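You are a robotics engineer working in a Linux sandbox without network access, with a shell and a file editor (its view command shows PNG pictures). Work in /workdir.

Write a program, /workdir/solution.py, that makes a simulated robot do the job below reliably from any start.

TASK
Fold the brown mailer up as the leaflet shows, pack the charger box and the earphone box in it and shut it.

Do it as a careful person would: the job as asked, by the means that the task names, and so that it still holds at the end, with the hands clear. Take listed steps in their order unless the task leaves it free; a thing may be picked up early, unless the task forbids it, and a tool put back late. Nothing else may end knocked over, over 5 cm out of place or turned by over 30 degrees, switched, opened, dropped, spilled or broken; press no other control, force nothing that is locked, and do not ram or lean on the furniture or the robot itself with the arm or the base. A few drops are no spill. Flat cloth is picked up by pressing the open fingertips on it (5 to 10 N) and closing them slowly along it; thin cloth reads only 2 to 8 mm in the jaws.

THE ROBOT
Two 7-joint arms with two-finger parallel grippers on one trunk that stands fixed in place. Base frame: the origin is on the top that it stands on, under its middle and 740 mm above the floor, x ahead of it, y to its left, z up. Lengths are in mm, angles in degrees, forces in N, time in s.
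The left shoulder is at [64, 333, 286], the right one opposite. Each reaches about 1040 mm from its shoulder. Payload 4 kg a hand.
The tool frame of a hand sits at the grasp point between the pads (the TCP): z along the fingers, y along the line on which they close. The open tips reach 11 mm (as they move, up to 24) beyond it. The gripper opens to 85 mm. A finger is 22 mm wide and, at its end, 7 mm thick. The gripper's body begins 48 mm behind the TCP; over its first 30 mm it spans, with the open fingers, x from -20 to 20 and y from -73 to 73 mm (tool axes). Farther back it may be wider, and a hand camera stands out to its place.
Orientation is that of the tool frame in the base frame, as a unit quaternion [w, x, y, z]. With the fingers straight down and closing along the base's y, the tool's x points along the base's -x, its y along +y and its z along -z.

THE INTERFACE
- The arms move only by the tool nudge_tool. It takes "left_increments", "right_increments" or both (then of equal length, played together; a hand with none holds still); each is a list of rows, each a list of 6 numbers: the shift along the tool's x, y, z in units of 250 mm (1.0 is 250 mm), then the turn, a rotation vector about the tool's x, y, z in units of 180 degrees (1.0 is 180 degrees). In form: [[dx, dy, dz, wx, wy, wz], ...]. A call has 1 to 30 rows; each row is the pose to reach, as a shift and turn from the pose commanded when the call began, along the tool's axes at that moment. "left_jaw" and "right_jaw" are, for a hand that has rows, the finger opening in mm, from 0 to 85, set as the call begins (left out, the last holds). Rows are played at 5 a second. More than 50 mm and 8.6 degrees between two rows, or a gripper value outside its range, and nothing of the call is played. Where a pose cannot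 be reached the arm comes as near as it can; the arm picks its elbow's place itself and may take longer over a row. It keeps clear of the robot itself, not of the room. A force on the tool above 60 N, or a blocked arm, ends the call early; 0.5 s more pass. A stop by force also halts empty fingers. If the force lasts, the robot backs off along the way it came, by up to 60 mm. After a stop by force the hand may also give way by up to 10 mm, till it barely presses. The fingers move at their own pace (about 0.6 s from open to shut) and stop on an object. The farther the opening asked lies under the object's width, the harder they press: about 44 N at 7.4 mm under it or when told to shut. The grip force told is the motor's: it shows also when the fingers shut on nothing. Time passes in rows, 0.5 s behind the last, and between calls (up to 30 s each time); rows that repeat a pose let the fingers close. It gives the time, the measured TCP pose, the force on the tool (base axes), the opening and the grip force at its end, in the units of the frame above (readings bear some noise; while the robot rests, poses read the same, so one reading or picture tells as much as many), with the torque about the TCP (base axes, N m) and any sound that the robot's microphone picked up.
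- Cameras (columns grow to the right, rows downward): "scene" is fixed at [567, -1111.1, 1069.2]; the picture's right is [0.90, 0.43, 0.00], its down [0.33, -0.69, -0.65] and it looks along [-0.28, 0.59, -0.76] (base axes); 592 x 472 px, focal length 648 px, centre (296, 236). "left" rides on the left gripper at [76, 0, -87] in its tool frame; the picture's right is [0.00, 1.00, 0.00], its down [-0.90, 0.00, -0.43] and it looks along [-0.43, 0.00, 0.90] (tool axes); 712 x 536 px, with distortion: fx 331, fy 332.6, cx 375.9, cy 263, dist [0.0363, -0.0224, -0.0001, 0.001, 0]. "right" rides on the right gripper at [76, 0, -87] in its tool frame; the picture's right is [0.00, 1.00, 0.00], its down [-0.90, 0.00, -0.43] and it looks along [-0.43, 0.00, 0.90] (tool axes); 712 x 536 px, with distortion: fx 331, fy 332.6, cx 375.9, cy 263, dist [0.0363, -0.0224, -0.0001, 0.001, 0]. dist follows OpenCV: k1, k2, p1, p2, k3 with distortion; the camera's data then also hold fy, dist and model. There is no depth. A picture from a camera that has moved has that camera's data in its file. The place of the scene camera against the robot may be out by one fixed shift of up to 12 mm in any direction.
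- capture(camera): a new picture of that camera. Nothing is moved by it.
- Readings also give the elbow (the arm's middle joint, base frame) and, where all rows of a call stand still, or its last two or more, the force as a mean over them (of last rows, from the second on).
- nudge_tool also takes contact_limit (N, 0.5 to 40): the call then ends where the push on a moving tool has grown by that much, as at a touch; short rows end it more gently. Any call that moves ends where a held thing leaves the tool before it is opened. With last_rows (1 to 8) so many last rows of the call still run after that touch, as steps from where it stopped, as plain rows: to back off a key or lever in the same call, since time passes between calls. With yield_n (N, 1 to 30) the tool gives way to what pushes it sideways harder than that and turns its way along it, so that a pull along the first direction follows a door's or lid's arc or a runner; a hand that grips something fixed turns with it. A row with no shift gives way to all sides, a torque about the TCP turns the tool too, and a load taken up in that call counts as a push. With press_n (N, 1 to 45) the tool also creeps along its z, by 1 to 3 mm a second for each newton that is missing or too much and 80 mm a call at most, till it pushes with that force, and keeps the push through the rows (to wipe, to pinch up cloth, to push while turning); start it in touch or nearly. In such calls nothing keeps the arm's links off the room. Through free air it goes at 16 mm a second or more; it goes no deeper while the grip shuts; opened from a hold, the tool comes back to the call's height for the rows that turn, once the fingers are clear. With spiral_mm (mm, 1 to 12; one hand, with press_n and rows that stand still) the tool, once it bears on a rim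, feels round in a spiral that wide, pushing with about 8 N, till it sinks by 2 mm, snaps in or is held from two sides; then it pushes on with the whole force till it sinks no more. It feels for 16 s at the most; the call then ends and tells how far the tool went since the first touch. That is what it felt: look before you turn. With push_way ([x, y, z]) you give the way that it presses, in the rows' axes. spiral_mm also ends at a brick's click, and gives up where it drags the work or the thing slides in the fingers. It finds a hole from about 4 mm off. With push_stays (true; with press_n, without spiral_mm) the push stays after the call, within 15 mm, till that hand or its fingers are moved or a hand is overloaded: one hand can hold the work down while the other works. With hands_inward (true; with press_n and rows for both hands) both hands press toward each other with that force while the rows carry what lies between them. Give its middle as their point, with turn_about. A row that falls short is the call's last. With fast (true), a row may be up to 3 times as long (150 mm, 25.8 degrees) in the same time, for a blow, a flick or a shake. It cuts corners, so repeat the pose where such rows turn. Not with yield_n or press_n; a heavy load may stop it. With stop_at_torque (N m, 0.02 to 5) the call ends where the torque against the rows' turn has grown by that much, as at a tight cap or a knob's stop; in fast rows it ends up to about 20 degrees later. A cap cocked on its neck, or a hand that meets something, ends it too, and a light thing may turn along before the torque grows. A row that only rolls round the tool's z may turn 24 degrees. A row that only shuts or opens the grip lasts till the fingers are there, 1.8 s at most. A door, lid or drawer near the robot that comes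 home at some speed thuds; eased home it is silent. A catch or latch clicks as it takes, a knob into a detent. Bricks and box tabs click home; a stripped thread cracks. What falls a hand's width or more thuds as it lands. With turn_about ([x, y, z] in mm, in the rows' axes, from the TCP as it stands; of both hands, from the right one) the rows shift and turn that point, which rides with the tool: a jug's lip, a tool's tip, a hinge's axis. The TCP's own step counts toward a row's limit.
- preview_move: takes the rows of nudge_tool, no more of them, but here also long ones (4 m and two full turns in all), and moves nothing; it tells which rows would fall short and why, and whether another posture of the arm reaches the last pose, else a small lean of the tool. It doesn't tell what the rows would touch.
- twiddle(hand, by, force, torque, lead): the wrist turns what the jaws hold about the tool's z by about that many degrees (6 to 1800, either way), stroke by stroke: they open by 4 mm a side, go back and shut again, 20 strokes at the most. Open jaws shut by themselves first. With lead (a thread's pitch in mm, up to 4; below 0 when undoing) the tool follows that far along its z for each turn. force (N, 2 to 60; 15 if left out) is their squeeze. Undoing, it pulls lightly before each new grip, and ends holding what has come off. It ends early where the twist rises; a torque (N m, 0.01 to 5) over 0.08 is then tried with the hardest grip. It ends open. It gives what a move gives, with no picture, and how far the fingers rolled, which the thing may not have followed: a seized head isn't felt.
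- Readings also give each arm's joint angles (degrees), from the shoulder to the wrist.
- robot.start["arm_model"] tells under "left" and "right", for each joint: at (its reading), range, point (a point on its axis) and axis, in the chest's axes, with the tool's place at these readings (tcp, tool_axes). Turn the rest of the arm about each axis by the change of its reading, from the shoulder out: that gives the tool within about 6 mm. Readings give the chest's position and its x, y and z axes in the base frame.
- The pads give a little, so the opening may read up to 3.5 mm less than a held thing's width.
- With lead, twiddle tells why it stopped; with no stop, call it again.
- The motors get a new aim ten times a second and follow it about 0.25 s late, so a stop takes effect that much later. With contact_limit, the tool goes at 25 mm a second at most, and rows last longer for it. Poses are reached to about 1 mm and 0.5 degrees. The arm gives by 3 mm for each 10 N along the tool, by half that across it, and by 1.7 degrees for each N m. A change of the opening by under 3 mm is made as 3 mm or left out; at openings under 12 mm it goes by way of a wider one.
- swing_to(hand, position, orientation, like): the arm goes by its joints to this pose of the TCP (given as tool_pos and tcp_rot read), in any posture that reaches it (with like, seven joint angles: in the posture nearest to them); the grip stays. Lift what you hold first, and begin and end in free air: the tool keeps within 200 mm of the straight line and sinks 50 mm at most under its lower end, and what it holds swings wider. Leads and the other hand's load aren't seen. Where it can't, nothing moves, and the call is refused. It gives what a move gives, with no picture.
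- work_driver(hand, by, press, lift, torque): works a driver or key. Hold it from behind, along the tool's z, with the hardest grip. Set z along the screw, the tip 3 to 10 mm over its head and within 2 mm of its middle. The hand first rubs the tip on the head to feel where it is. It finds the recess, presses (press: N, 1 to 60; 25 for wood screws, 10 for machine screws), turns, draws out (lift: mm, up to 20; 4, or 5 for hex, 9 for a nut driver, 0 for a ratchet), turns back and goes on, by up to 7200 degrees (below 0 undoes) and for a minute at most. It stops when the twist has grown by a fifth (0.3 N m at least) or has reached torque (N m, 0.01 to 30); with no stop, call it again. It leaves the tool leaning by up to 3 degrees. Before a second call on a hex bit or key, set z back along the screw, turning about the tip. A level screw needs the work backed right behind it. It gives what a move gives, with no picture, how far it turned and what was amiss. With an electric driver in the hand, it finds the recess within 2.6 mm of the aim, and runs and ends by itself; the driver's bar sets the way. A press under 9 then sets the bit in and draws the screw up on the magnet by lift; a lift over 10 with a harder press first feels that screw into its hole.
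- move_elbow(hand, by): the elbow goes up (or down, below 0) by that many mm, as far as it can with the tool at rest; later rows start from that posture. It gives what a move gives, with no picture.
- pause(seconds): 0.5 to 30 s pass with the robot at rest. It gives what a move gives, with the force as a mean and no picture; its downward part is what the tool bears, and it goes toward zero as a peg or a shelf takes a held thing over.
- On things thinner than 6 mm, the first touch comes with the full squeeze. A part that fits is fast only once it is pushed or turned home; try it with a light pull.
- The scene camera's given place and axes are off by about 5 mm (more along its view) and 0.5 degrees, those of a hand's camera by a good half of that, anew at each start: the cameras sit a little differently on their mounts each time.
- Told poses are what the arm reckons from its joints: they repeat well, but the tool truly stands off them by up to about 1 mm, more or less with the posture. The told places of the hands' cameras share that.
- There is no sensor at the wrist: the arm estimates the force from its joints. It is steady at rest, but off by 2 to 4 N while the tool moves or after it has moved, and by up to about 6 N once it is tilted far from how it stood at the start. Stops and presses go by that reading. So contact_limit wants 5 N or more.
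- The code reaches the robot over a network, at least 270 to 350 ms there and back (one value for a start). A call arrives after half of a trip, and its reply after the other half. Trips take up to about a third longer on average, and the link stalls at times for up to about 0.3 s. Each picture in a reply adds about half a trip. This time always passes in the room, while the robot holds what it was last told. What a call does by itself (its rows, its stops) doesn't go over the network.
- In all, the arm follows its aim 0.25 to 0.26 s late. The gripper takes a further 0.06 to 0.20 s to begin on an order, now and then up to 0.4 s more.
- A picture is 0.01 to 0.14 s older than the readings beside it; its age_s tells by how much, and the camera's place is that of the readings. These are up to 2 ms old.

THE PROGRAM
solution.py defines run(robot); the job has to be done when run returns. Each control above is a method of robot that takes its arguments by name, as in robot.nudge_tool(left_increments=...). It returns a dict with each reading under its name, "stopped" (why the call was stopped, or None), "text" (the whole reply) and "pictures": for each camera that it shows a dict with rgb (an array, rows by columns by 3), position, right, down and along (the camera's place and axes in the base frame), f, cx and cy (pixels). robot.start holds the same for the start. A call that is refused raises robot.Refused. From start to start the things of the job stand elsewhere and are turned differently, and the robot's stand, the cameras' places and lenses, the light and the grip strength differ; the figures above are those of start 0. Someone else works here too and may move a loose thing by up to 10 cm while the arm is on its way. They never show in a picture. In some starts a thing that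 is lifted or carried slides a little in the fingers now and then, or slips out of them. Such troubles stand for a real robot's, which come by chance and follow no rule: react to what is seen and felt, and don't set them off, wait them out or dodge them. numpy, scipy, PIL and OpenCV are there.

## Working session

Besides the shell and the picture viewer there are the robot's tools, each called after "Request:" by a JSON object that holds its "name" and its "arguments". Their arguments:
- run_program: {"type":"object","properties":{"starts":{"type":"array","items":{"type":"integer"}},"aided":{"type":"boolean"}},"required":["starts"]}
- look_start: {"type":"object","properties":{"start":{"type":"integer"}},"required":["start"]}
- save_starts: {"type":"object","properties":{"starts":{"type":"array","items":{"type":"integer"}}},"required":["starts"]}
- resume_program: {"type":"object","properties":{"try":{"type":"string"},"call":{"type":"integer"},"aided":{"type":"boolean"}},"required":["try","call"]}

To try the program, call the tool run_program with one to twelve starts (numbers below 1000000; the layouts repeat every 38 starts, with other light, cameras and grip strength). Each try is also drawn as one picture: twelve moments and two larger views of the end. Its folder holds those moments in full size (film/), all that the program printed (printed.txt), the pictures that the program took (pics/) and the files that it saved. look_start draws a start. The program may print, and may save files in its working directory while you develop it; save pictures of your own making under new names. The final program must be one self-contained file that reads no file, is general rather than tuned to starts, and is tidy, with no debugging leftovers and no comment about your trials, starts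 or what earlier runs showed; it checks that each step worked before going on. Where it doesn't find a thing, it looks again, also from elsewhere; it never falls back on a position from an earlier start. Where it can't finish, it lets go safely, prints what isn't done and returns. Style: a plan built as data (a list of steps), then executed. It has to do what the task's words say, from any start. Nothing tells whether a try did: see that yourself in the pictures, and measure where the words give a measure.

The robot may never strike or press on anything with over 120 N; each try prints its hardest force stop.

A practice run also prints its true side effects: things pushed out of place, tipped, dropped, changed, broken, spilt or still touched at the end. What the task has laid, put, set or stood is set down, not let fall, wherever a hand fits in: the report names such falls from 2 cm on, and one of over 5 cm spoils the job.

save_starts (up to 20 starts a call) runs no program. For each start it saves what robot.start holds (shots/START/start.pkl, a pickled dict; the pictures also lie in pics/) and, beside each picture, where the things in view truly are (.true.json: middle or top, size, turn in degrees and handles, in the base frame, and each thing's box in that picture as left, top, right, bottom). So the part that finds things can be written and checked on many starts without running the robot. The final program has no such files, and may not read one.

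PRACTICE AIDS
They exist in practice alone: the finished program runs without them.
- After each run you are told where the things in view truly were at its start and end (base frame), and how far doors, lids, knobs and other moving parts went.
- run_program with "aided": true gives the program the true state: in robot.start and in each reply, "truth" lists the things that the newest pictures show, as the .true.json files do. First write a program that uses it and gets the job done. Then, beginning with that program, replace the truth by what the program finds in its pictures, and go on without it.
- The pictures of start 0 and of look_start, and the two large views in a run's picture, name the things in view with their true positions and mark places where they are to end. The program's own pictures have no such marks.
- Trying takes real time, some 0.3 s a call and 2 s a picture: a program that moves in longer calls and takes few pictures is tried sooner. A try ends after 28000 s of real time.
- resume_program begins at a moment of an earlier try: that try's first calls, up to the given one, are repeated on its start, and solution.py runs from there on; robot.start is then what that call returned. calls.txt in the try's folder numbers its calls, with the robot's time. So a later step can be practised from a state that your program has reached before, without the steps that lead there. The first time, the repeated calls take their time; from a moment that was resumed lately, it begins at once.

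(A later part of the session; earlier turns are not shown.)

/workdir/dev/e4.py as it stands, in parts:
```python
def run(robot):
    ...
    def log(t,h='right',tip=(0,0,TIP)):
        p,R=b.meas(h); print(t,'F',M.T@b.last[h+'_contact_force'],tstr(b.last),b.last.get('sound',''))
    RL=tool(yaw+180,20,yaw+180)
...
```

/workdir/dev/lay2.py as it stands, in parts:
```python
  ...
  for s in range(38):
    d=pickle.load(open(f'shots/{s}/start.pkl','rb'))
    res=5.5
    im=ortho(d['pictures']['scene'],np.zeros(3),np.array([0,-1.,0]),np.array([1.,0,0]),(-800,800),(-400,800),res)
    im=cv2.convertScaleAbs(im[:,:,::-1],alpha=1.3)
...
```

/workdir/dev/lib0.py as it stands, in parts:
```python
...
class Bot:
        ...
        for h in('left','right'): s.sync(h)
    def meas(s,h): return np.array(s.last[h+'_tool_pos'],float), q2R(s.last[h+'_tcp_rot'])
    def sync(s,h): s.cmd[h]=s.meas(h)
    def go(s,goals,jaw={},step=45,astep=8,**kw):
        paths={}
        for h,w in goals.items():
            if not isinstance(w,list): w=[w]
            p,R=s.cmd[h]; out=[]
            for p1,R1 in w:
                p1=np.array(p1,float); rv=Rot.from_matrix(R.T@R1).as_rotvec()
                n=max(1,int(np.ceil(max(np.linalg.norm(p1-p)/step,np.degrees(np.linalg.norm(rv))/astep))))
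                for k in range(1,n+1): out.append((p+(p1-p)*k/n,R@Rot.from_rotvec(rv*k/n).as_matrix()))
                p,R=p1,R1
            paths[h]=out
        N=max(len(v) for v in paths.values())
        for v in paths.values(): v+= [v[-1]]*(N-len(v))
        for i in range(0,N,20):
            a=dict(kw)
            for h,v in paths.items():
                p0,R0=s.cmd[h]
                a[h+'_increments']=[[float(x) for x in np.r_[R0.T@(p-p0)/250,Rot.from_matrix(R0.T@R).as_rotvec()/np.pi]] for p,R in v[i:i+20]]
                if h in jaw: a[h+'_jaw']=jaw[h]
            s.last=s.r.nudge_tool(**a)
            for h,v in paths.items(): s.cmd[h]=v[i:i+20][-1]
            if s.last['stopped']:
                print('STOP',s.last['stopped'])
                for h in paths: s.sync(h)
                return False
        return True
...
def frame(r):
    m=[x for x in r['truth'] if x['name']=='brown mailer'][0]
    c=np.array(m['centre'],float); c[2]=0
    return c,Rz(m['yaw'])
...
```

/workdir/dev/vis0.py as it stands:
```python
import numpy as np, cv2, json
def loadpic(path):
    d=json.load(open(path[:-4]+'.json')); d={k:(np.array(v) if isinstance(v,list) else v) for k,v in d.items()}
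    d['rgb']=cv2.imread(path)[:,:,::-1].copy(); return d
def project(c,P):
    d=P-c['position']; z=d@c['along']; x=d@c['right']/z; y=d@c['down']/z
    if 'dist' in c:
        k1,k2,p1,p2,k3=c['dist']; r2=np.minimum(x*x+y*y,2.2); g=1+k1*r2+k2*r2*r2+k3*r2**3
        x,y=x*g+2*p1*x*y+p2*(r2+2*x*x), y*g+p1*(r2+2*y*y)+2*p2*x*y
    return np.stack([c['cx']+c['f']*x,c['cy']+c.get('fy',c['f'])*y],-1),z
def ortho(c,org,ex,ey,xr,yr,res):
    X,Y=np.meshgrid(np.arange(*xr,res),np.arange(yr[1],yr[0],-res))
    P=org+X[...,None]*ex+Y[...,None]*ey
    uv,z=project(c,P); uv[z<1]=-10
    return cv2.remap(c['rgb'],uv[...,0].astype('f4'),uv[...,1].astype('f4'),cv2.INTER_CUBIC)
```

View /tmp/a.png

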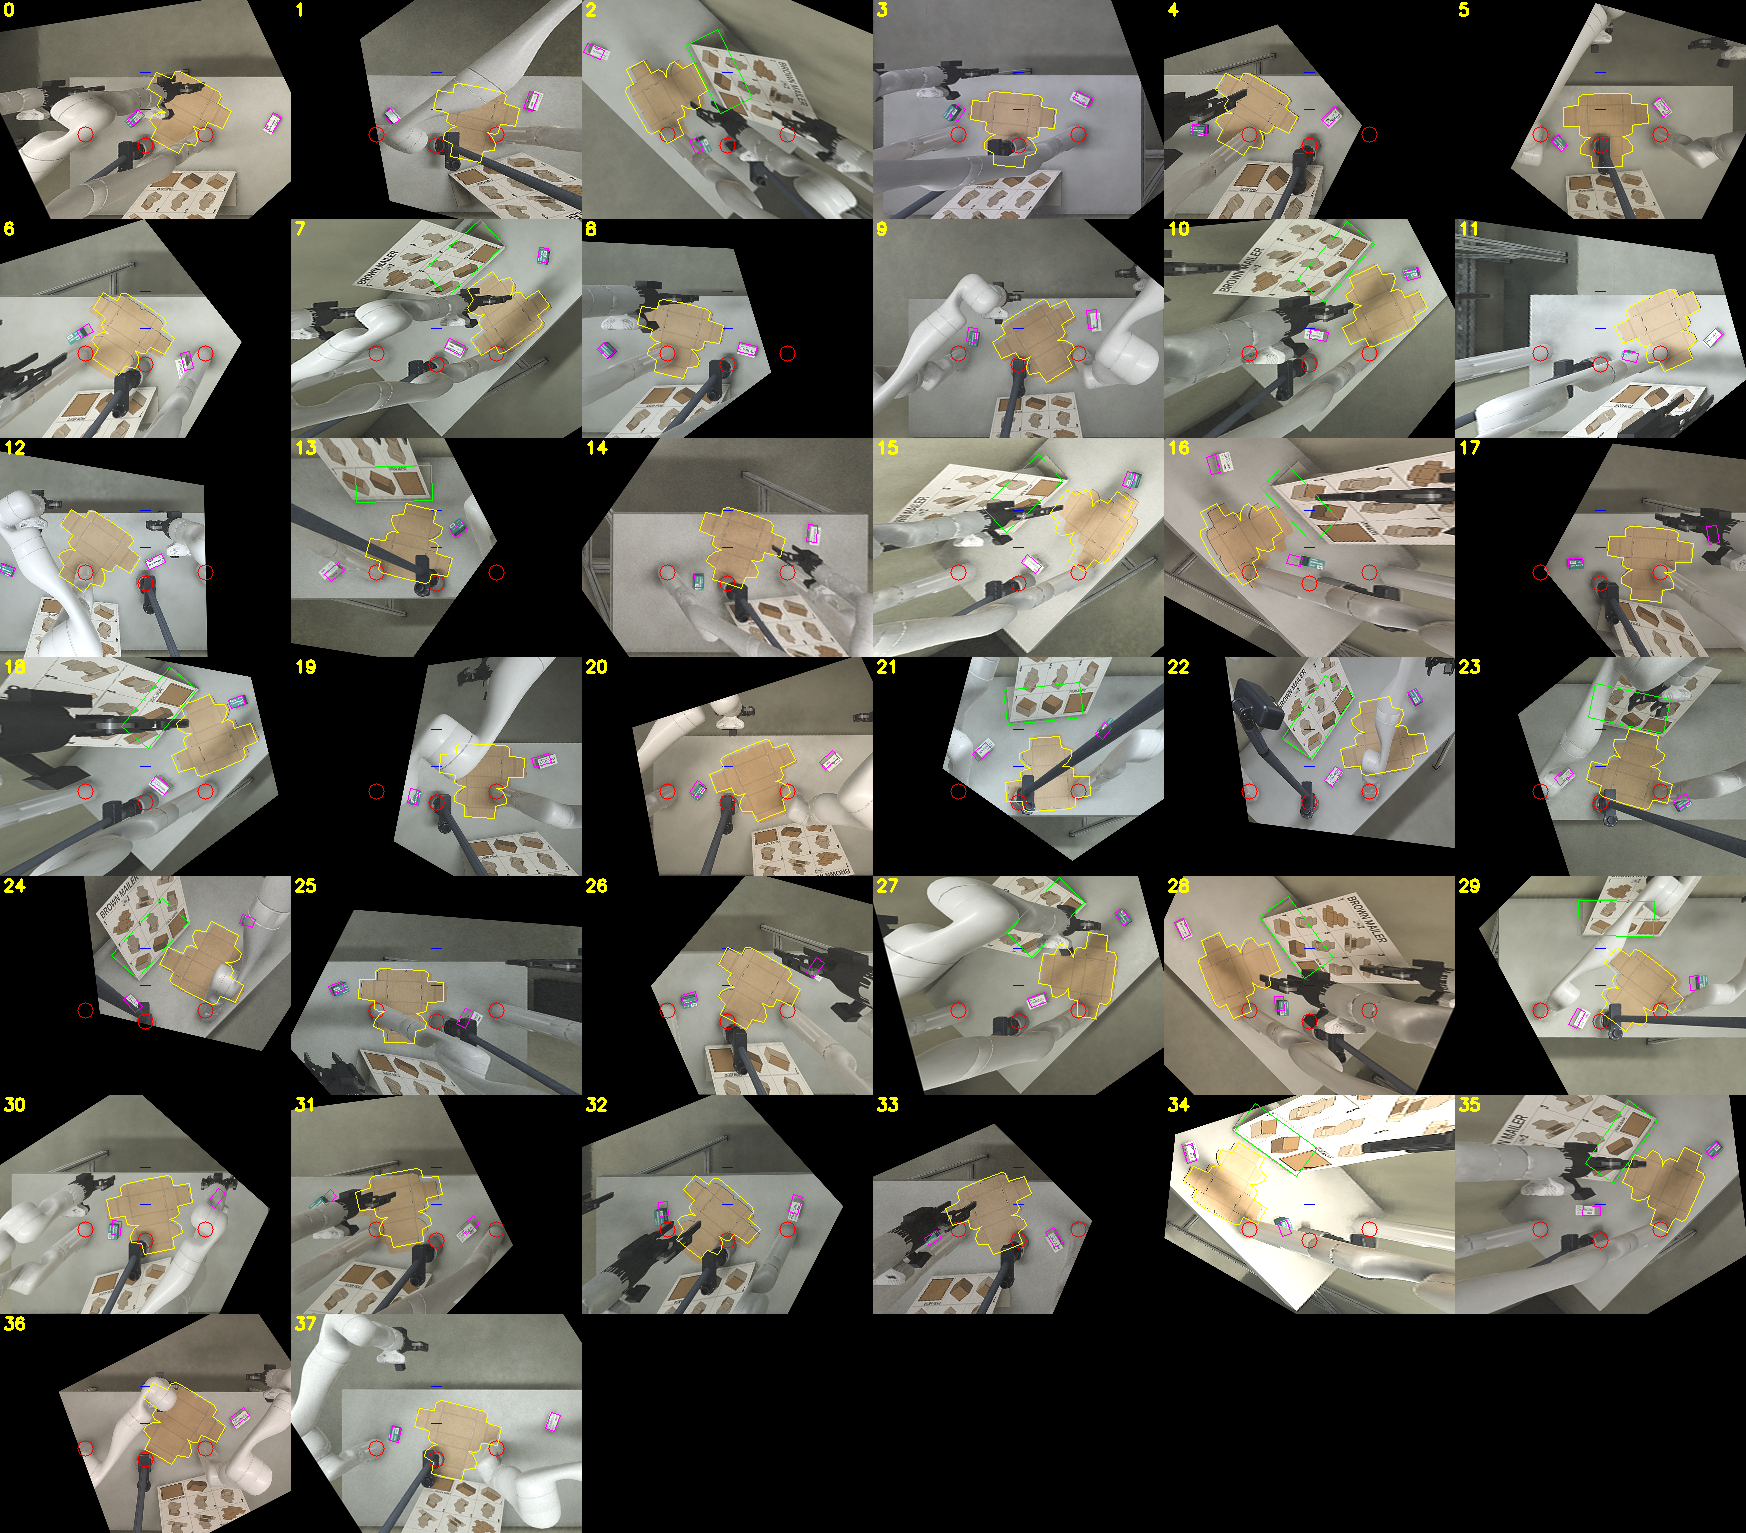

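```bash
cd /workdir; cat > /tmp/v.py <<'E'
import sys; sys.path.insert(0,'dev')
from vis0 import *
import pickle
T=[]
for s in (22,24,13,21,9,32):
    d=pickle.load(open(f'shots/{s}/start.pkl','rb')); c=d['pictures']['scene']
    im=cv2.convertScaleAbs(c['rgb'][:,:,::-1].copy(),alpha=1.3)
    for x in (0,-50,-100):
      for z in range(0,1000,100):
        uv,zz=project(c,np.array([x,0,z*1.]))
        if zz>50: 
            cv2.circle(im,(int(uv[0]),int(uv[1])),2,{0:(0,0,255),-50:(0,255,0),-100:(255,255,0)}[x],-1)
            if x==0: cv2.putText(im,str(z),(int(uv[0])+3,int(uv[1])),0,.35,(0,0,255))
    T.append(im)
cv2.imwrite('/tmp/a.png',np.vstack([np.hstack(T[:3]),np.hstack(T[3:])]))
E
python3 /tmp/v.py
```

```text
(no output)
```

View /tmp/a.png

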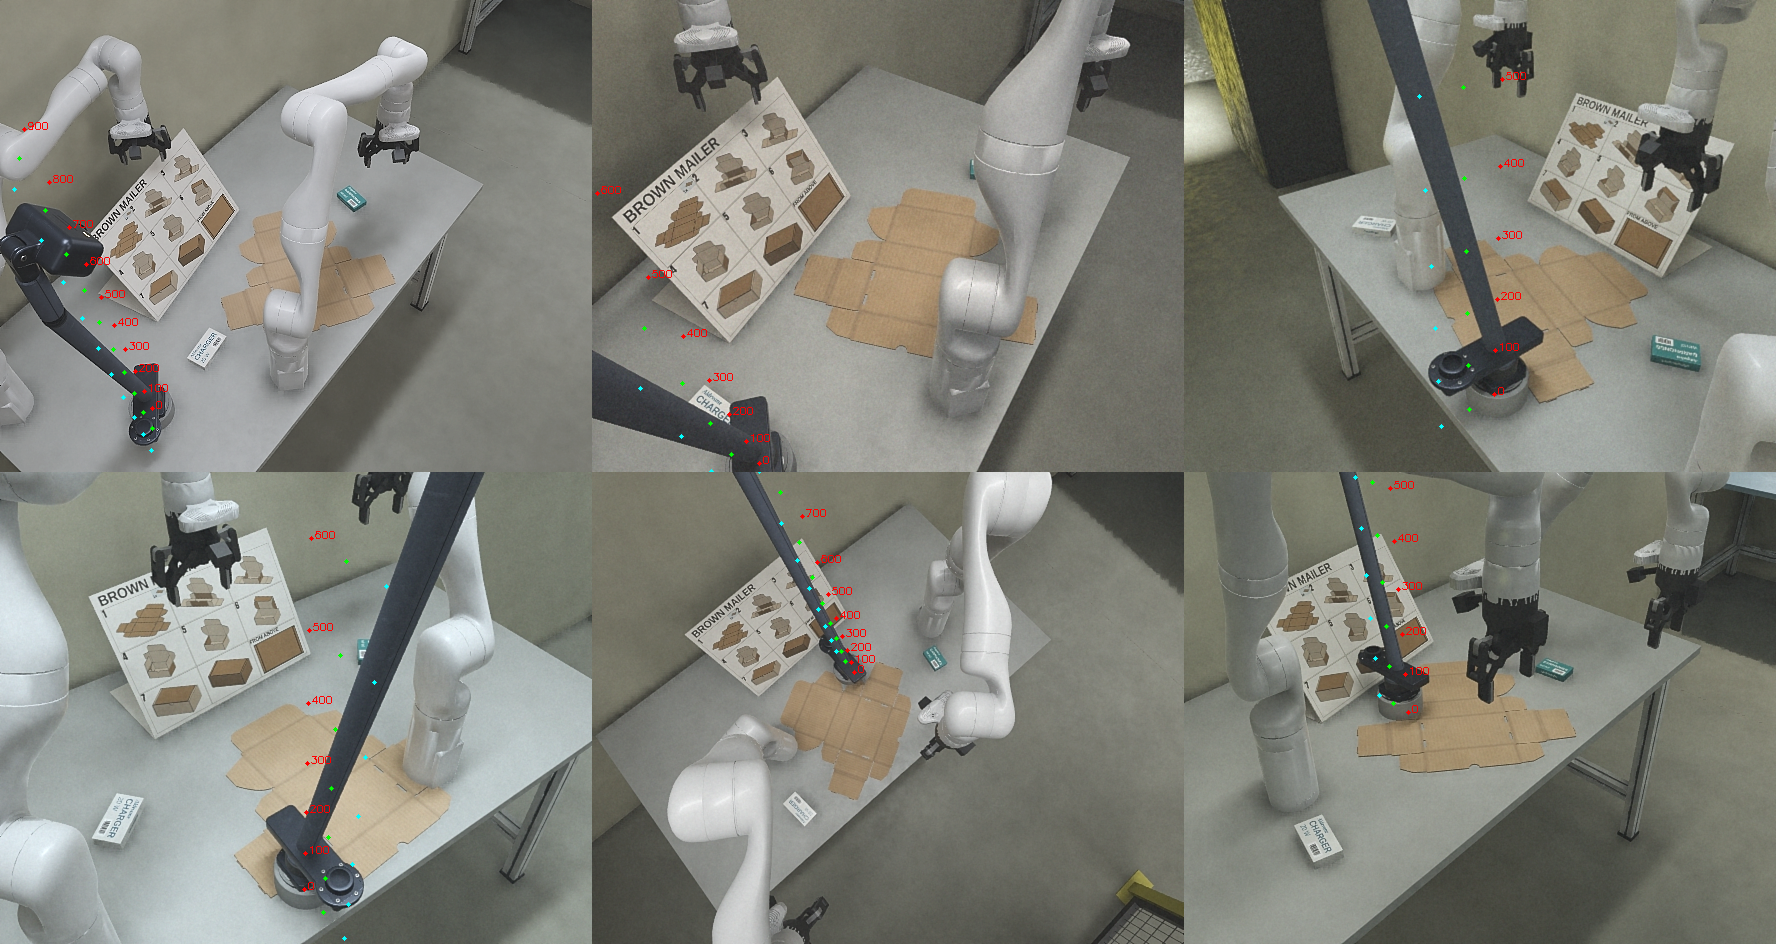

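```bash
mkdir -p /workdir/src; cd /workdir; cat > src/p1_robot.py <<'E'
"""Fold the brown mailer, pack the charger box and the earphone box, and shut it.

Lengths are in mm and angles in degrees.  A hand's pose is seven numbers: the place of the
closed fingertips (x, y, z), the heading of the tool's x axis, the lean of the tool's body
away from the vertical (toward x, toward y) and the opening of the jaws.
"""
import itertools
from dataclasses import dataclass, field

import cv2
import numpy as np
from scipy.optimize import least_squares
from scipy.spatial.transform import Rotation

# ---------------------------------------------------------------- geometry

X, Y, Z, YAW, LEAN_X, LEAN_Y, JAW = range(7)
UP = np.array([0.0, 0.0, 1.0])


def sin(angle):
    return np.sin(np.radians(angle))


def cos(angle):
    return np.cos(np.radians(angle))


def heading(x, y):
    return np.degrees(np.arctan2(y, x))


def wrap(angle):
    return (angle + 180.0) % 360.0 - 180.0


def norm(vectors):
    return np.sqrt(np.einsum("...i,...i", vectors, vectors))


def stack(*parts):
    return np.stack(np.broadcast_arrays(*parts), -1).astype(float)


def turned(xy, angle):
    c, s = cos(angle), sin(angle)
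    return stack(c * xy[..., 0] - s * xy[..., 1], s * xy[..., 0] + c * xy[..., 1])


def to_base(place, points):
    """Points given in the frame of a place on the table (x, y, heading), in the base frame."""
    xy = turned(points, place[..., 2]) + place[..., :2]
    return stack(xy[..., 0], xy[..., 1], points[..., 2])


def to_local(place, points):
    xy = turned(points[..., :2] - place[..., :2], -place[..., 2])
    return stack(xy[..., 0], xy[..., 1], points[..., 2])


def pose(x, y, z, yaw, lean=0.0, toward=0.0, jaw=0.0):
    return stack(x, y, z, yaw, lean * cos(toward), lean * sin(toward), jaw)


def placed(place, poses):
    """Hand poses given in the frame of a place, in the base frame."""
    tip = to_base(place, poses[..., :3])
    lean = turned(poses[..., LEAN_X:JAW], place[..., 2])
    return stack(tip[..., 0], tip[..., 1], tip[..., 2], poses[..., YAW] + place[..., 2],
                 lean[..., 0], lean[..., 1], poses[..., JAW])


def shifted(poses, x=0.0, y=0.0, z=0.0):
    return poses + np.array([x, y, z, 0, 0, 0, 0])


def with_jaw(poses, jaw):
    poses = poses.copy()
    poses[..., JAW] = jaw
    return poses


def hand_axes(poses):
    """The tool's x axis, its side and its way from the fingertips to the wrist, as rows."""
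    lean = np.hypot(poses[..., LEAN_X], poses[..., LEAN_Y])
    toward = heading(poses[..., LEAN_X], poses[..., LEAN_Y])
    up = stack(sin(lean) * cos(toward), sin(lean) * sin(toward), cos(lean))
    ahead = stack(cos(toward) * cos(lean), sin(toward) * cos(lean), -sin(lean))
    aside = stack(-sin(toward), cos(toward), 0.0)
    c, s = cos(poses[..., YAW] - toward)[..., None], sin(poses[..., YAW] - toward)[..., None]
    return np.stack([c * ahead + s * aside, c * aside - s * ahead, up], -2)


def tool_frame(hand_pose):
    """The TCP and the rotation matrix of the tool frame."""
    x, side, up = hand_axes(hand_pose)
    return hand_pose[:3] + TIP * up, np.stack([x, -side, -up], 1)


def pose_of(tcp, quaternion, jaw):
    matrix = Rotation.from_quat(np.roll(quaternion, -1)).as_matrix()
    up = -matrix[:, 2]
    lean, toward = np.degrees(np.arccos(min(up[2], 1.0))), heading(up[0], up[1])
    unturned = hand_axes(pose(0, 0, 0, 0, lean, toward))
    yaw = heading(matrix[:, 0] @ unturned[0], matrix[:, 0] @ unturned[1])
    return pose(*(np.asarray(tcp) - TIP * up), yaw, lean, toward, jaw)


def box_gap(points, low, high):
    """Signed distance from points to an axis-aligned box."""
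    out = np.maximum(low - points, points - high)
    return norm(np.maximum(out, 0.0)) + np.minimum(out.max(-1), 0.0)


def rod_gap(points, start, end):
    along = end - start
    share = np.clip((points - start) @ along / (along @ along), 0.0, 1.0)
    return norm(points - start - share[..., None] * along)


# ---------------------------------------------------------------- the robot's body

HANDS = ("left", "right")
OTHER = {"left": "right", "right": "left"}
SIGN = {"left": 1.0, "right": -1.0}
SHOULDER = {hand: np.array([60.0, 330.0 * SIGN[hand], 286.0]) for hand in HANDS}
UPPER_ARM, FOREARM, HAND_LENGTH = 421.0, 314.0, 335.0
TIP = 24.0                                  # from the TCP to the closed fingertips
GIVE_ALONG, GIVE_ACROSS = 0.3, 0.8          # mm a newton, at the fingertips

# Balls that cover a hand: x, side, height, radius, sideways shift for each mm of opening.
HAND_BALLS = np.array(
    [(0, s * y, h, r, s * k) for s in (1, -1) for y, h, r, k in (
        (1, 13, 13, 0.53), (4, 34, 14, 0.5), (22, 60, 18, 0.3), (41, 86, 20, 0.1),
        (22, 108, 24, 0.05))]
    + [(80, 0, 122, 23, 0), (52, 0, 140, 18, 0), (58, 22, 175, 25, 0), (58, -22, 175, 25, 0),
       (-42, 0, 124, 22, 0), (0, 0, 148, 42, 0), (0, 0, 192, 42, 0), (0, 0, 238, 42, 0),
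       (0, 0, 286, 45, 0), (0, 0, 335, 50, 0)], float)
FOREARM_SHARES = np.array([0.25, 0.5, 0.75, 1.0])
UPPER_ARM_SHARES = np.array([0.2, 0.4, 0.6, 0.8])
RADII = np.r_[HAND_BALLS[:, 3], 46, 46, 48, 58, 50, 50, 50, 50]
IN_HAND = len(HAND_BALLS)

# Rods that cover what stands still: start, end, radius.
STAND = [(np.array(a, float), np.array(b, float), r) for a, b, r in (
    ((60, 330, 0), (60, 330, 290), 52), ((60, -330, 0), (60, -330, 290), 52),
    ((0, 0, 0), (0, 0, 50), 48), ((-70, 0, 95), (42, 0, 95), 32),
    ((-10, 0, 90), (-125, 0, 620), 24), ((-90, 0, 680), (-60, 0, 690), 80))]


def hand_balls(poses, axes=None):
    axes = hand_axes(poses) if axes is None else axes
    spread = HAND_BALLS[:, 1] + HAND_BALLS[:, 4] * poses[..., JAW, None]
    return poses[..., None, :3] + stack(HAND_BALLS[:, 0], spread, HAND_BALLS[:, 2]) @ axes


def posture(hand, poses):
    """With the elbow up: the arm's balls, its room to the joints' limits, its last joint."""
    axes = hand_axes(poses)
    up = axes[..., 2, :]
    wrist = poses[..., :3] + HAND_LENGTH * up
    span = wrist - SHOULDER[hand]
    length = norm(span)
    way = heading(span[..., 0], span[..., 1])
    out = np.hypot(span[..., 0], span[..., 1])
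    bend = (UPPER_ARM ** 2 + length ** 2 - FOREARM ** 2) / (2 * UPPER_ARM * length)
    rise = heading(out, span[..., 2]) + np.degrees(np.arccos(np.clip(bend, -1, 1)))
    elbow = SHOULDER[hand] + UPPER_ARM * stack(cos(rise) * cos(way), cos(rise) * sin(way),
                                               sin(rise))
    forearm = (wrist - elbow) / norm(wrist - elbow)[..., None]
    across = stack(-sin(way), cos(way), 0.0)
    tilt = -(up * forearm).sum(-1)
    joint6 = np.degrees(np.arccos(np.clip(tilt, -1, 1)))
    joint5 = heading(-(up * np.cross(across, forearm)).sum(-1), -(up * across).sum(-1))
    joint7 = heading((axes[..., 0, :] * forearm).sum(-1), (axes[..., 1, :] * forearm).sum(-1))
    room = np.min([length - 250, 728 - length, out - 110, 2 * (114 - joint6), 3 * (joint6 - 6),
                   115 - np.abs(joint5), 1.5 * (170 - np.abs(joint7))], 0)
    balls = np.concatenate([
        hand_balls(poses, axes),
        wrist[..., None, :] + FOREARM_SHARES[:, None] * (elbow - wrist)[..., None, :],
        elbow[..., None, :] + UPPER_ARM_SHARES[:, None] * (SHOULDER[hand] - elbow)[..., None, :]],
        -2)
    return balls, room, joint7


def stand_gap(balls):
    """The gap from an arm's hand and forearm to the arms' bases and the mast."""
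    moving = slice(0, IN_HAND + len(FOREARM_SHARES))
    return np.min([(rod_gap(balls[..., moving, :], a, b) - RADII[moving]).min(-1) - r
                   for a, b, r in STAND], 0)


def mutual_gap(one, other):
    square = ((one ** 2).sum(-1)[..., :, None] + (other ** 2).sum(-1)[..., None, :]
              - 2 * one @ np.swapaxes(other, -1, -2))
    gaps = np.sqrt(np.maximum(square, 0.0))
    return (gaps - RADII[:one.shape[-2], None] - RADII[:other.shape[-2]]).min((-1, -2))


def way_from_base(hand, poses):
    wrist = poses[..., :3] + HAND_LENGTH * hand_axes(poses)[..., 2, :] - SHOULDER[hand]
    return heading(wrist[..., 0], wrist[..., 1])


def unwound(hand, hand_pose):
    """The same pose, its heading counted so that the wrist's dead angle is never crossed."""
    hand_pose = hand_pose.copy()
    middle = way_from_base(hand, hand_pose)
    twist = posture(hand, hand_pose)[2]
    hand_pose[YAW] = middle - twist + wrap(hand_pose[YAW] - middle + twist)
    return hand_pose


def steps_between(start, end, step, turn):
    change = end - start
    return int(np.ceil(max(norm(change[:3]) / step, norm(change[LEAN_X:JAW]) / turn,
                           norm(change[YAW:JAW]) / turn, 1e-6)))


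def dense(keys, step=45.0, turn=8.0):
    """Poses along straight lines through the keys, without the first key."""
    path = []
    for start, end in zip(keys, keys[1:]):
        count = steps_between(start, end, step, turn)
        path += [start + (end - start) * (k + 1) / count for k in range(count)]
    return np.array(path)


class Halt(Exception):
    """The step at hand can't go on."""


class Arms:
    """Plays hand poses on the robot and keeps track of what each hand was last told."""

    def __init__(self, robot):
        self.robot = robot
        self.reading = robot.start
        self.told = {hand: self.measured(hand) for hand in HANDS}
        for hand in HANDS:
            self.told[hand][JAW] = min(self.told[hand][JAW], 85.0)
        self.sounds = []

    def measured(self, hand):
        return unwound(hand, pose_of(self.reading[hand + "_tool_pos"],
                                     self.reading[hand + "_tcp_rot"], self.gap(hand)))

    def gap(self, hand):
        return self.reading[hand + "_finger_gap"]

    def force(self, hand):
        return np.array(self.reading[hand + "_contact_force"])

    def settle(self, hand):
        """In free air, count from where the hand truly is."""
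        self.told[hand][:JAW] = self.measured(hand)[:JAW]

    def take(self, reply):
        self.reading = reply
        if reply.get("sound"):
            self.sounds.append(str(reply["sound"]))

    def rows(self, hand, path):
        tcp, matrix = tool_frame(self.told[hand])
        frames = [tool_frame(p) for p in path]
        return [np.r_[(p - tcp) @ matrix / 250,
                      Rotation.from_matrix(matrix.T @ m).as_rotvec() / np.pi].tolist()
                for p, m in frames]

    def play(self, paths, **options):
        """Play dense paths, one a hand.  Returns why they were stopped, or None."""
        count = max(len(path) for path in paths.values())
        paths = {hand: path[np.minimum(np.arange(count), len(path) - 1)]
                 for hand, path in paths.items()}
        start = 0
        while start < count:
            end = min(start + 30, count)
            for hand, path in paths.items():
                same = ((path[start:end, JAW] == path[start, JAW])
                        & (np.abs(path[start:end, YAW] - path[start, YAW]) < 140))
                end = start + (len(same) if same.all() else int(same.argmin()))
            call = dict(options)
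            for hand, path in paths.items():
                call[hand + "_increments"] = self.rows(hand, path[start:end])
                if path[start, JAW] != self.told[hand][JAW]:
                    call[hand + "_jaw"] = float(path[start, JAW])
            self.take(self.robot.nudge_tool(**call))
            for hand, path in paths.items():
                self.told[hand] = path[end - 1].copy()
                if self.reading["stopped"]:
                    self.settle(hand)
            if self.reading["stopped"]:
                return self.reading["stopped"]
            start = end
        return None

    def path(self, hand, keys, step=45.0, turn=8.0):
        """A dense path from the hand's pose through the keys; the jaws change at once."""
        path, last = [], self.told[hand]
        for key in np.reshape(keys, (-1, 7)):
            key = unwound(hand, key)
            path.append(with_jaw(dense([last, key], step, turn), key[JAW]))
            last = key
        return np.concatenate(path)

    def move(self, hand, keys, step=45.0, turn=8.0, **options):
        return self.play({hand: self.path(hand, keys, step, turn)}, **options)

    def wait(self, seconds):
        self.take(self.robot.pause(seconds=seconds))
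E
cat > dev/e7.py <<'E'

import pickle,time
def run(robot):
    a=Arms(robot); t0=time.time()
    def both(l,name):
        r=l*np.array([1,-1,1,-1,1,-1,1])
        st=a.play({'left':a.path('left',l),'right':a.path('right',r)})
        for h in HANDS:
            m=a.measured(h); b,room,j7=posture(h,m)
            print(name,h,st,'err',np.round(m-a.told[h],1)[:6],'q',a.reading[h+'_joint angles'],'j7 %.0f room %.0f'%(j7,room),'elb %.0f'%norm(b[IN_HAND+3]-a.reading[h+'_elbow']),file=log)
            a.settle(h)
            robot.capture(camera=h)
    log=open('log.txt','w')
    a.play({h:a.path(h,[shifted(a.told[h],z=330-a.told[h][Z]+60)]) for h in HANDS})
    both(pose(330,170,400,-90,0,0,85),'V0')
    both(pose(360,170,470,0,25,180,85),'V1')
    both(pose(280,480,470,50,25,230,85),'V2')
    robot.capture(camera='scene')
    print('t',a.reading['time_s'],time.time()-t0,time.time()%10000)
E
cat > /tmp/t.py <<'E'
exec(open('src/p1_robot.py').read())
import pickle
np.set_printoptions(precision=1,suppress=True,linewidth=200)
for s in range(0,38,3):
    d=pickle.load(open(f'shots/{s}/start.pkl','rb'))
    class R: start=d
    a=Arms(R)
    for h in HANDS:
        b,room,j7=posture(h,a.told[h]); print(s,h,a.told[h],'%.0f %.0f'%(room,j7),d[h+'_joint angles'])
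for p in (pose(330,170,400,-90,0,0,85),pose(360,170,470,0,25,180,85),pose(280,480,470,50,25,230,85)):
    b,room,j7=posture('left',p); r=p*np.array([1,-1,1,-1,1,-1,1]); print(room,j7,stand_gap(b),mutual_gap(b,posture('right',r)[0]))
E
python3 /tmp/t.py
```

```text
0 left [ 375.8  -13.9  216.9 -180.1    0.     0.1   85. ] 56 133 [49.7, 24.5, 3.6, 87.6, -1.6, 67.9, 134.3]
0 right [ 400.8 -482.9  268.7 -180.1   -0.    -0.    85. ] 21 156 [12.7, 11.9, 45.4, 99.1, -8.8, 72.6, -145.3]
3 left [ 429.2  166.   226.6 -180.    -0.    -0.    85. ] 21 156 [-8.6, 22.0, -44.7, 97.0, 16.6, 67.8, 139.6]
3 right [ 439.5 -136.4  226.8  180.     0.1   -0.1   85. ] 25 -153 [0.7, 23.4, -37.3, 93.0, 14.9, 68.7, 138.8]
6 left [ 432.   329.1  235.3 -180.1   -0.1    0.    85. ] -15 180 [56.9, 25.8, 81.1, 104.2, -26.8, 73.2, -148.4]
6 right [375.9  -6.9 304.4 180.   -0.   -0.   85. ] 53 -134 [46.6, 19.5, 1.7, 78.6, -0.6, 81.9, 135.0]
9 left [ 375.    31.2  255.5 -180.1   -0.    -0.    85. ] 50 137 [39.5, 18.8, -5.3, 88.9, 1.8, 72.3, 135.0]
9 right [ 468.9 -490.4  218.7 -180.    -0.    -0.    85. ] 17 159 [10.2, 25.2, 46.6, 93.8, -19.3, 69.4, -139.6]
12 left [447.6 475.3 262.5 179.9  -0.   -0.   85. ] 16 -159 [4.7, 16.9, 34.1, 92.8, -9.8, 73.3, -148.9]
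12 right [375.7  22.  317.3 180.   -0.   -0.   85. ] 56 -132 [49.2, 22.2, 2.0, 72.3, -0.7, 85.5, 132.6]
15 left [ 373.7  -38.3  304.5 -180.     0.1    0.1   85. ] 59 131 [54.4, 23.9, 8.1, 72.2, -3.4, 84.1, 133.4]
15 right [ 495.2 -545.7  243.4 -180.     0.1   -0.    85. ] 24 154 [-2.8, 28.7, 38.5, 81.1, -17.8, 76.5, -138.1]
18 left [ 454.   -74.7  318.3 -180.    -0.1    0.1   85. ] 38 134 [33.3, 39.8, -32.0, 47.4, 20.1, 96.9, 123.5]
18 right [ 445.5 -597.7  289.2 -180.1    0.     0.1   85. ] 37 145 [-15.8, 23.3, 29.5, 78.2, -11.2, 81.4, -135.1]
21 left [ 372.   -54.5  310.9 -180.    -0.    -0.    85. ] 55 129 [52.1, 25.5, 2.3, 68.3, -1.0, 86.2, 130.0]
21 right [ 470.7 -538.9  277.2 -180.    -0.    -0.    85. ] 25 153 [-1.9, 23.7, 38.5, 81.9, -14.7, 79.6, -139.4]
24 left [ 542.6  -36.3  274.9 -180.    -0.    -0.    85. ] 40 143 [35.1, 44.2, -5.7, 42.3, 4.0, 93.7, 141.0]
24 right [ 411.3 -606.7  254.4 -180.     0.1   -0.    85. ] 42 142 [-27.0, 20.6, 16.2, 87.0, -5.8, 73.3, -136.1]
27 left [ 453.8  -73.8  318.7 -179.9   -0.1    0.1   85. ] 38 134 [30.8, 41.0, -39.5, 47.4, 25.0, 97.9, 121.0]
27 right [ 492.9 -524.7  257.1 -180.    -0.    -0.    85. ] 21 156 [-1.1, 26.1, 36.5, 81.8, -15.6, 77.2, -141.8]
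30 left [ 456.7   51.5  241.4 -180.1    0.1   -0.    85. ] 37 145 [22.6, 27.4, -19.5, 80.2, 9.1, 74.1, 137.4]
30 right [ 445.7 -447.2  217.4 -180.3   -0.    -0.1   85. ] 10 163 [14.4, 19.3, 42.3, 100.4, -14.2, 65.8, -148.1]
33 left [427.2 619.2 264.6 179.9  -0.   -0.   85. ] 43 -142 [-27.0, 22.8, 17.3, 81.7, -6.8, 76.5, -135.4]
33 right [371.1  59.4 227.3 180.1   0.   -0.1  85. ] 62 -129 [52.4, 28.2, 2.0, 79.6, -1.0, 72.2, 129.7]
36 left [ 452.   -83.2  289.3 -180.    -0.    -0.    85. ] 47 133 [50.7, 37.3, 9.8, 52.5, -5.9, 90.6, 137.1]
36 right [ 483.7 -517.3  247.5 -180.    -0.    -0.    85. ] 21 156 [2.0, 25.4, 39.7, 85.5, -16.5, 75.0, -140.8]
37.76752886986 59.34933204294715 213.35082394863798 134.0
56.55038327255215 -43.81746264831118 198.05606639942232 201.0
25.521228824340568 -30.36930043496654 142.30785502074593 444.42967629602765
```

```bash
cd /workdir; python3 - <<'E'
s=open('src/p1_robot.py').read()
s=s.replace('''def unwound(hand, hand_pose):
    """The same pose, its heading counted so that the wrist's dead angle is never crossed."""
    hand_pose = hand_pose.copy()
    middle = way_from_base(hand, hand_pose)
    twist = posture(hand, hand_pose)[2]
    hand_pose[YAW] = middle - twist + wrap(hand_pose[YAW] - middle + twist)
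    return hand_pose
''','''def unwound(hand, hand_pose, twist=None):
    """The same pose, its heading counted so that the wrist's dead angle is never crossed."""
    hand_pose = hand_pose.copy()
    twist = posture(hand, hand_pose)[2] if twist is None else twist
    near = way_from_base(hand, hand_pose) - twist
    hand_pose[YAW] = near + wrap(hand_pose[YAW] - near)
    return hand_pose
''')
s=s.replace('''        return unwound(hand, pose_of(self.reading[hand + "_tool_pos"],
                                     self.reading[hand + "_tcp_rot"], self.gap(hand)))
''','''        found = pose_of(self.reading[hand + "_tool_pos"], self.reading[hand + "_tcp_rot"],
                        self.gap(hand))
        return unwound(hand, found, SIGN[hand] * self.reading[hand + "_joint angles"][6])
''')
open('src/p1_robot.py','w').write(s)
E
cat src/p1_robot.py dev/e7.py > solution.py
```

```text
(no output)
```

Request:
{"name": "run_program", "arguments": {"starts": [2,6,13,24], "aided": true}}

```text
start 2: the program ran to its end; ended at 20 s after 12 calls; force stops 1, the hardest at 65 N; side effects: none; picture: runs/012_start2/film.png
truly, at the start (base frame, mm): brown mailer middle [239.0, 397.0, 2.0], turned -151.0 degrees; charger box middle [516.0, 734.0, 10.0], turned 68.0 degrees; brown mailer inside top [240.0, 394.0, 3.0], turned -151.0 degrees; earphone box middle [0.0, 170.0, 9.0], turned 25.0 degrees; mailer leaflet middle [406.0, 46.0, 133.0], turned -153.0 degrees; brown mailer left wall top middle [382.0, 478.0, 2.0], turned to 0.0 degrees (shut 90.0, open 0.0); brown mailer left inner wall middle [412.0, 495.0, 2.0], turned to 0.0 degrees (shut 90.0, open 0.0); brown mailer left back ear middle [386.0, 380.0, 2.0], turned to 0.0 degrees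 (shut 90.0, open 0.0); brown mailer left outer wall middle [352.0, 461.0, 2.0], turned to -0.0 degrees (shut 90.0, open 0.0); brown mailer tuck flap middle [364.0, 173.0, 2.0], turned to -0.0 degrees (shut 90.0, open 0.0); brown mailer left lid wing middle [420.0, 299.0, 2.0], turned to 0.0 degrees (shut 90.0, open 0.0); brown mailer left front ear middle [301.0, 532.0, 2.0], turned to -0.0 degrees (shut 90.0, open 0.0); brown mailer lid middle [324.0, 245.0, 2.0], turned to -0.0 degrees (shut 90.0, open 0.0); brown mailer right lid wing middle [228.0, 191.0, 2.0], turned to 0.0 degrees (shut 90.0, open 0.0); brown mailer back wall middle [282.0, 320.0, 2.0], turned to -0.0 degrees (shut 90.0, open 0.0); brown mailer front wall middle [196.0, 474.0, 2.0], turned to 0.0 degrees (shut 90.0, open 0.0)
truly, at the end (base frame, mm): brown mailer middle [239.0, 397.0, 2.0], turned -151.0 degrees; charger box middle [516.0, 734.0, 10.0], turned 68.0 degrees; brown mailer inside top [240.0, 394.0, 3.0], turned -151.0 degrees; earphone box middle [0.0, 170.0, 9.0], turned 25.0 degrees
truly, parts that move: brown mailer left wall top turns from 90 (shut) to 0 (open) degrees: 0 at the start, 0 to 0 on the way, 0 at the end; brown mailer left inner wall turns from 90 (shut) to 0 (open) degrees: 0 at the start, 0 to 0 on the way, 0 at the end; brown mailer left back ear turns from 90 (shut) to 0 (open) degrees: 0 at the start, 0 to 0 on the way, 0 at the end; brown mailer left outer wall turns from 90 (shut) to 0 (open) degrees: -0 at the start, -0 to -0 on the way, -0 at the end; brown mailer tuck flap turns from 90 (shut) to 0 (open) degrees: -0 at the start, -0 to -0 on the way, -0 at the end; brown mailer left lid wing turns from 90 (shut) to 0 (open) degrees: 0 at the start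, 0 to 0 on the way, 0 at the end; brown mailer left front ear turns from 90 (shut) to 0 (open) degrees: -0 at the start, -0 to -0 on the way, -0 at the end; brown mailer lid turns from 90 (shut) to 0 (open) degrees: -0 at the start, -0 to -0 on the way, -0 at the end
t 17.9 25.46141529083252 3100.0806283950806

start 6: the program ran to its end; ended at 25 s after 13 calls; force stops 0; side effects: none; picture: runs/012_start6/film.png
truly, at the start (base frame, mm): brown mailer middle [224.0, 64.0, 2.0], turned 57.0 degrees; charger box middle [18.0, -229.0, 10.0], turned 14.0 degrees; brown mailer inside top [221.0, 67.0, 3.0], turned 57.0 degrees; earphone box middle [182.0, 334.0, 9.0], turned 122.0 degrees; brown mailer right inner wall middle [332.0, 231.0, 2.0], turned to 0.0 degrees (shut 90.0, open 0.0); brown mailer right wall top middle [314.0, 203.0, 2.0], turned to 0.0 degrees (shut 90.0, open 0.0); brown mailer right outer wall middle [295.0, 173.0, 2.0], turned to -0.0 degrees (shut 90.0, open 0.0); brown mailer front wall middle [297.0, 17.0, 2.0], turned to 0.0 degrees (shut 90.0, open 0.0); brown mailer right front ear middle [362.0, 118.0, 2.0], turned to -0.0 degrees (shut 90.0, open 0.0); brown mailer right back ear middle [216.0, 212.0, 2.0], turned to 0.0 degrees (shut 90.0, open 0.0); brown mailer left front ear middle [231.0, -83.0, 2.0], turned to -0.0 degrees (shut 90.0, open 0.0); brown mailer left outer wall middle [153.0, -45.0, 2.0], turned to -0.0 degrees (shut 90.0, open 0.0); brown mailer right lid wing middle [137.0, 252.0, 2.0], turned to 0.0 degrees (shut 90.0, open 0.0); brown mailer left wall top middle [134.0, -74.0, 2.0], turned to 0.0 degrees (shut 90.0, open 0.0); brown mailer back wall middle [150.0, 112.0, 2.0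], turned to -0.0 degrees (shut 90.0, open 0.0); brown mailer left inner wall middle [115.0, -103.0, 2.0], turned to 0.0 degrees (shut 90.0, open 0.0)
truly, at the end (base frame, mm): brown mailer middle [224.0, 64.0, 2.0], turned 57.0 degrees; charger box middle [18.0, -229.0, 10.0], turned 14.0 degrees; brown mailer inside top [221.0, 67.0, 3.0], turned 57.0 degrees; earphone box middle [182.0, 334.0, 9.0], turned 122.0 degrees
truly, parts that move: brown mailer right inner wall turns from 90 (shut) to 0 (open) degrees: 0 at the start, 0 to 0 on the way, 0 at the end; brown mailer right wall top turns from 90 (shut) to 0 (open) degrees: 0 at the start, 0 to 0 on the way, 0 at the end; brown mailer right outer wall turns from 90 (shut) to 0 (open) degrees: -0 at the start, -0 to -0 on the way, -0 at the end; brown mailer front wall turns from 90 (shut) to 0 (open) degrees: 0 at the start, 0 to 0 on the way, 0 at the end; brown mailer right front ear turns from 90 (shut) to 0 (open) degrees: -0 at the start, -0 to -0 on the way, -0 at the end; brown mailer right back ear turns from 90 (shut) to 0 (open) degrees: 0 at the start, 0 to 0 on the way, 0 at the end; brown mailer left front ear turns from 90 (shut) to 0 (open) degrees: -0 at the start, -0 to -0 on the way, -0 at the end; brown mailer left outer wall turns from 90 (shut) to 0 (open) degrees: -0 at the start, -0 to -0 on the way, -0 at the end
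t 23.7 29.873528242111206 3104.3711383342743

start 13: the program ran to its end; ended at 21 s after 12 calls; force stops 0; side effects: none; picture: runs/012_start13/film.png
truly, at the start (base frame, mm): brown mailer middle [143.0, 152.0, 2.0], turned -104.0 degrees; charger box middle [61.0, 560.0, 10.0], turned 131.0 degrees; brown mailer inside top [147.0, 151.0, 3.0], turned -104.0 degrees; earphone box middle [293.0, -124.0, 9.0], turned 126.0 degrees; brown mailer right lid wing middle [287.0, 3.0, 2.0], turned to 0.0 degrees (shut 90.0, open 0.0); brown mailer tuck flap middle [393.0, 91.0, 2.0], turned to -0.0 degrees (shut 90.0, open 0.0); brown mailer lid middle [312.0, 110.0, 2.0], turned to -0.0 degrees (shut 90.0, open 0.0); brown mailer right back ear middle [199.0, 15.0, 2.0], turned to 0.0 degrees (shut 90.0, open 0.0); brown mailer back wall middle [229.0, 131.0, 2.0], turned to -0.0 degrees (shut 90.0, open 0.0); brown mailer left lid wing middle [339.0, 217.0, 2.0], turned to 0.0 degrees (shut 90.0, open 0.0); mailer leaflet middle [547.0, 234.0, 133.0], turned -89.0 degrees; brown mailer right outer wall middle [112.0, 25.0, 2.0], turned to -0.0 degrees (shut 90.0, open 0.0); brown mailer right wall top middle [104.0, -9.0, 2.0], turned to 0.0 degrees (shut 90.0, open 0.0); brown mailer left back ear middle [255.0, 248.0, 2.0], turned to 0.0 degrees (shut 90.0, open 0.0); brown mailer right inner wall middle [96.0, -42.0, 2.0], turned to 0.0 degrees (shut 90.0, open 0.0); brown mailer left inner wall middle [190.0, 345.0, 2.0], turned to 0.0 degrees (shut 90.0, open 0.0)
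truly, at the end (base frame, mm): brown mailer middle [143.0, 152.0, 2.0], turned -104.0 degrees; charger box middle [61.0, 560.0, 10.0], turned 131.0 degrees; brown mailer inside top [147.0, 151.0, 3.0], turned -104.0 degrees; earphone box middle [293.0, -124.0, 9.0], turned 126.0 degrees
truly, parts that move: brown mailer right lid wing turns from 90 (shut) to 0 (open) degrees: 0 at the start, 0 to 0 on the way, 0 at the end; brown mailer tuck flap turns from 90 (shut) to 0 (open) degrees: -0 at the start, -0 to -0 on the way, -0 at the end; brown mailer lid turns from 90 (shut) to 0 (open) degrees: -0 at the start, -0 to -0 on the way, -0 at the end; brown mailer right back ear turns from 90 (shut) to 0 (open) degrees: 0 at the start, 0 to 0 on the way, 0 at the end; brown mailer back wall turns from 90 (shut) to 0 (open) degrees: -0 at the start, -0 to -0 on the way, -0 at the end; brown mailer left lid wing turns from 90 (shut) to 0 (open) degrees: 0 at the start, 0 to 0 on the way, 0 at the end; brown mailer right outer wall turns from 90 (shut) to 0 (open) degrees: -0 at the start, -0 to -0 on the way, -0 at the end; brown mailer right wall top turns from 90 (shut) to 0 (open) degrees: 0 at the start, 0 to 0 on the way, 0 at the end
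t 19.0 24.84630846977234 3099.2565059661865

start 24: the program ran to its end; ended at 20 s after 12 calls; force stops 1, the hardest at 75 N; side effects: none; picture: runs/012_start24/film.png
truly, at the start (base frame, mm): brown mailer middle [256.0, -310.0, 2.0], turned -117.0 degrees; charger box middle [102.0, 70.0, 10.0], turned -137.0 degrees; brown mailer inside top [260.0, -311.0, 3.0], turned -117.0 degrees; earphone box middle [551.0, -562.0, 9.0], turned 72.0 degrees; mailer leaflet middle [455.0, -26.0, 133.0], turned -42.0 degrees; brown mailer right lid wing middle [362.0, -487.0, 2.0], turned to 0.0 degrees (shut 90.0, open 0.0); brown mailer tuck flap middle [485.0, -426.0, 2.0], turned to -0.0 degrees (shut 90.0, open 0.0); brown mailer right back ear middle [279.0, -456.0, 2.0], turned to 0.0 degrees (shut 90.0, open 0.0); brown mailer lid middle [412.0, -389.0, 2.0], turned to -0.0 degrees (shut 90.0, open 0.0); brown mailer left inner wall middle [346.0, -132.0, 2.0], turned to 0.0 degrees (shut 90.0, open 0.0); brown mailer back wall middle [335.0, -350.0, 2.0], turned to -0.0 degrees (shut 90.0, open 0.0); brown mailer left wall top middle [331.0, -163.0, 2.0], turned to 0.0 degrees (shut 90.0, open 0.0); brown mailer right inner wall middle [166.0, -487.0, 2.0], turned to 0.0 degrees (shut 90.0, open 0.0); brown mailer right wall top middle [181.0, -457.0, 2.0], turned to 0.0 degrees (shut 90.0, open 0.0); brown mailer left back ear middle [388.0, -242.0, 2.0], turned to 0.0 degrees (shut 90.0, open 0.0); brown mailer right outer wall middle [197.0, -426.0, 2.0], turned to -0.0 degrees (shut 90.0, open 0.0)
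truly, at the end (base frame, mm): brown mailer middle [256.0, -310.0, 2.0], turned -117.0 degrees; charger box middle [102.0, 70.0, 10.0], turned -137.0 degrees; brown mailer inside top [260.0, -311.0, 3.0], turned -117.0 degrees; earphone box middle [551.0, -562.0, 9.0], turned 72.0 degrees
truly, parts that move: brown mailer right lid wing turns from 90 (shut) to 0 (open) degrees: 0 at the start, 0 to 0 on the way, 0 at the end; brown mailer tuck flap turns from 90 (shut) to 0 (open) degrees: -0 at the start, -0 to -0 on the way, -0 at the end; brown mailer right back ear turns from 90 (shut) to 0 (open) degrees: 0 at the start, 0 to 0 on the way, 0 at the end; brown mailer lid turns from 90 (shut) to 0 (open) degrees: -0 at the start, -0 to -0 on the way, -0 at the end; brown mailer left inner wall turns from 90 (shut) to 0 (open) degrees: 0 at the start, 0 to 0 on the way, 0 at the end; brown mailer back wall turns from 90 (shut) to 0 (open) degrees: -0 at the start, -0 to -0 on the way, -0 at the end; brown mailer left wall top turns from 90 (shut) to 0 (open) degrees: 0 at the start, 0 to 0 on the way, 0 at the end; brown mailer right inner wall turns from 90 (shut) to 0 (open) degrees: 0 at the start, 0 to 0 on the way, 0 at the end
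t 18.0 25.68818998336792 3100.0116307735443
```

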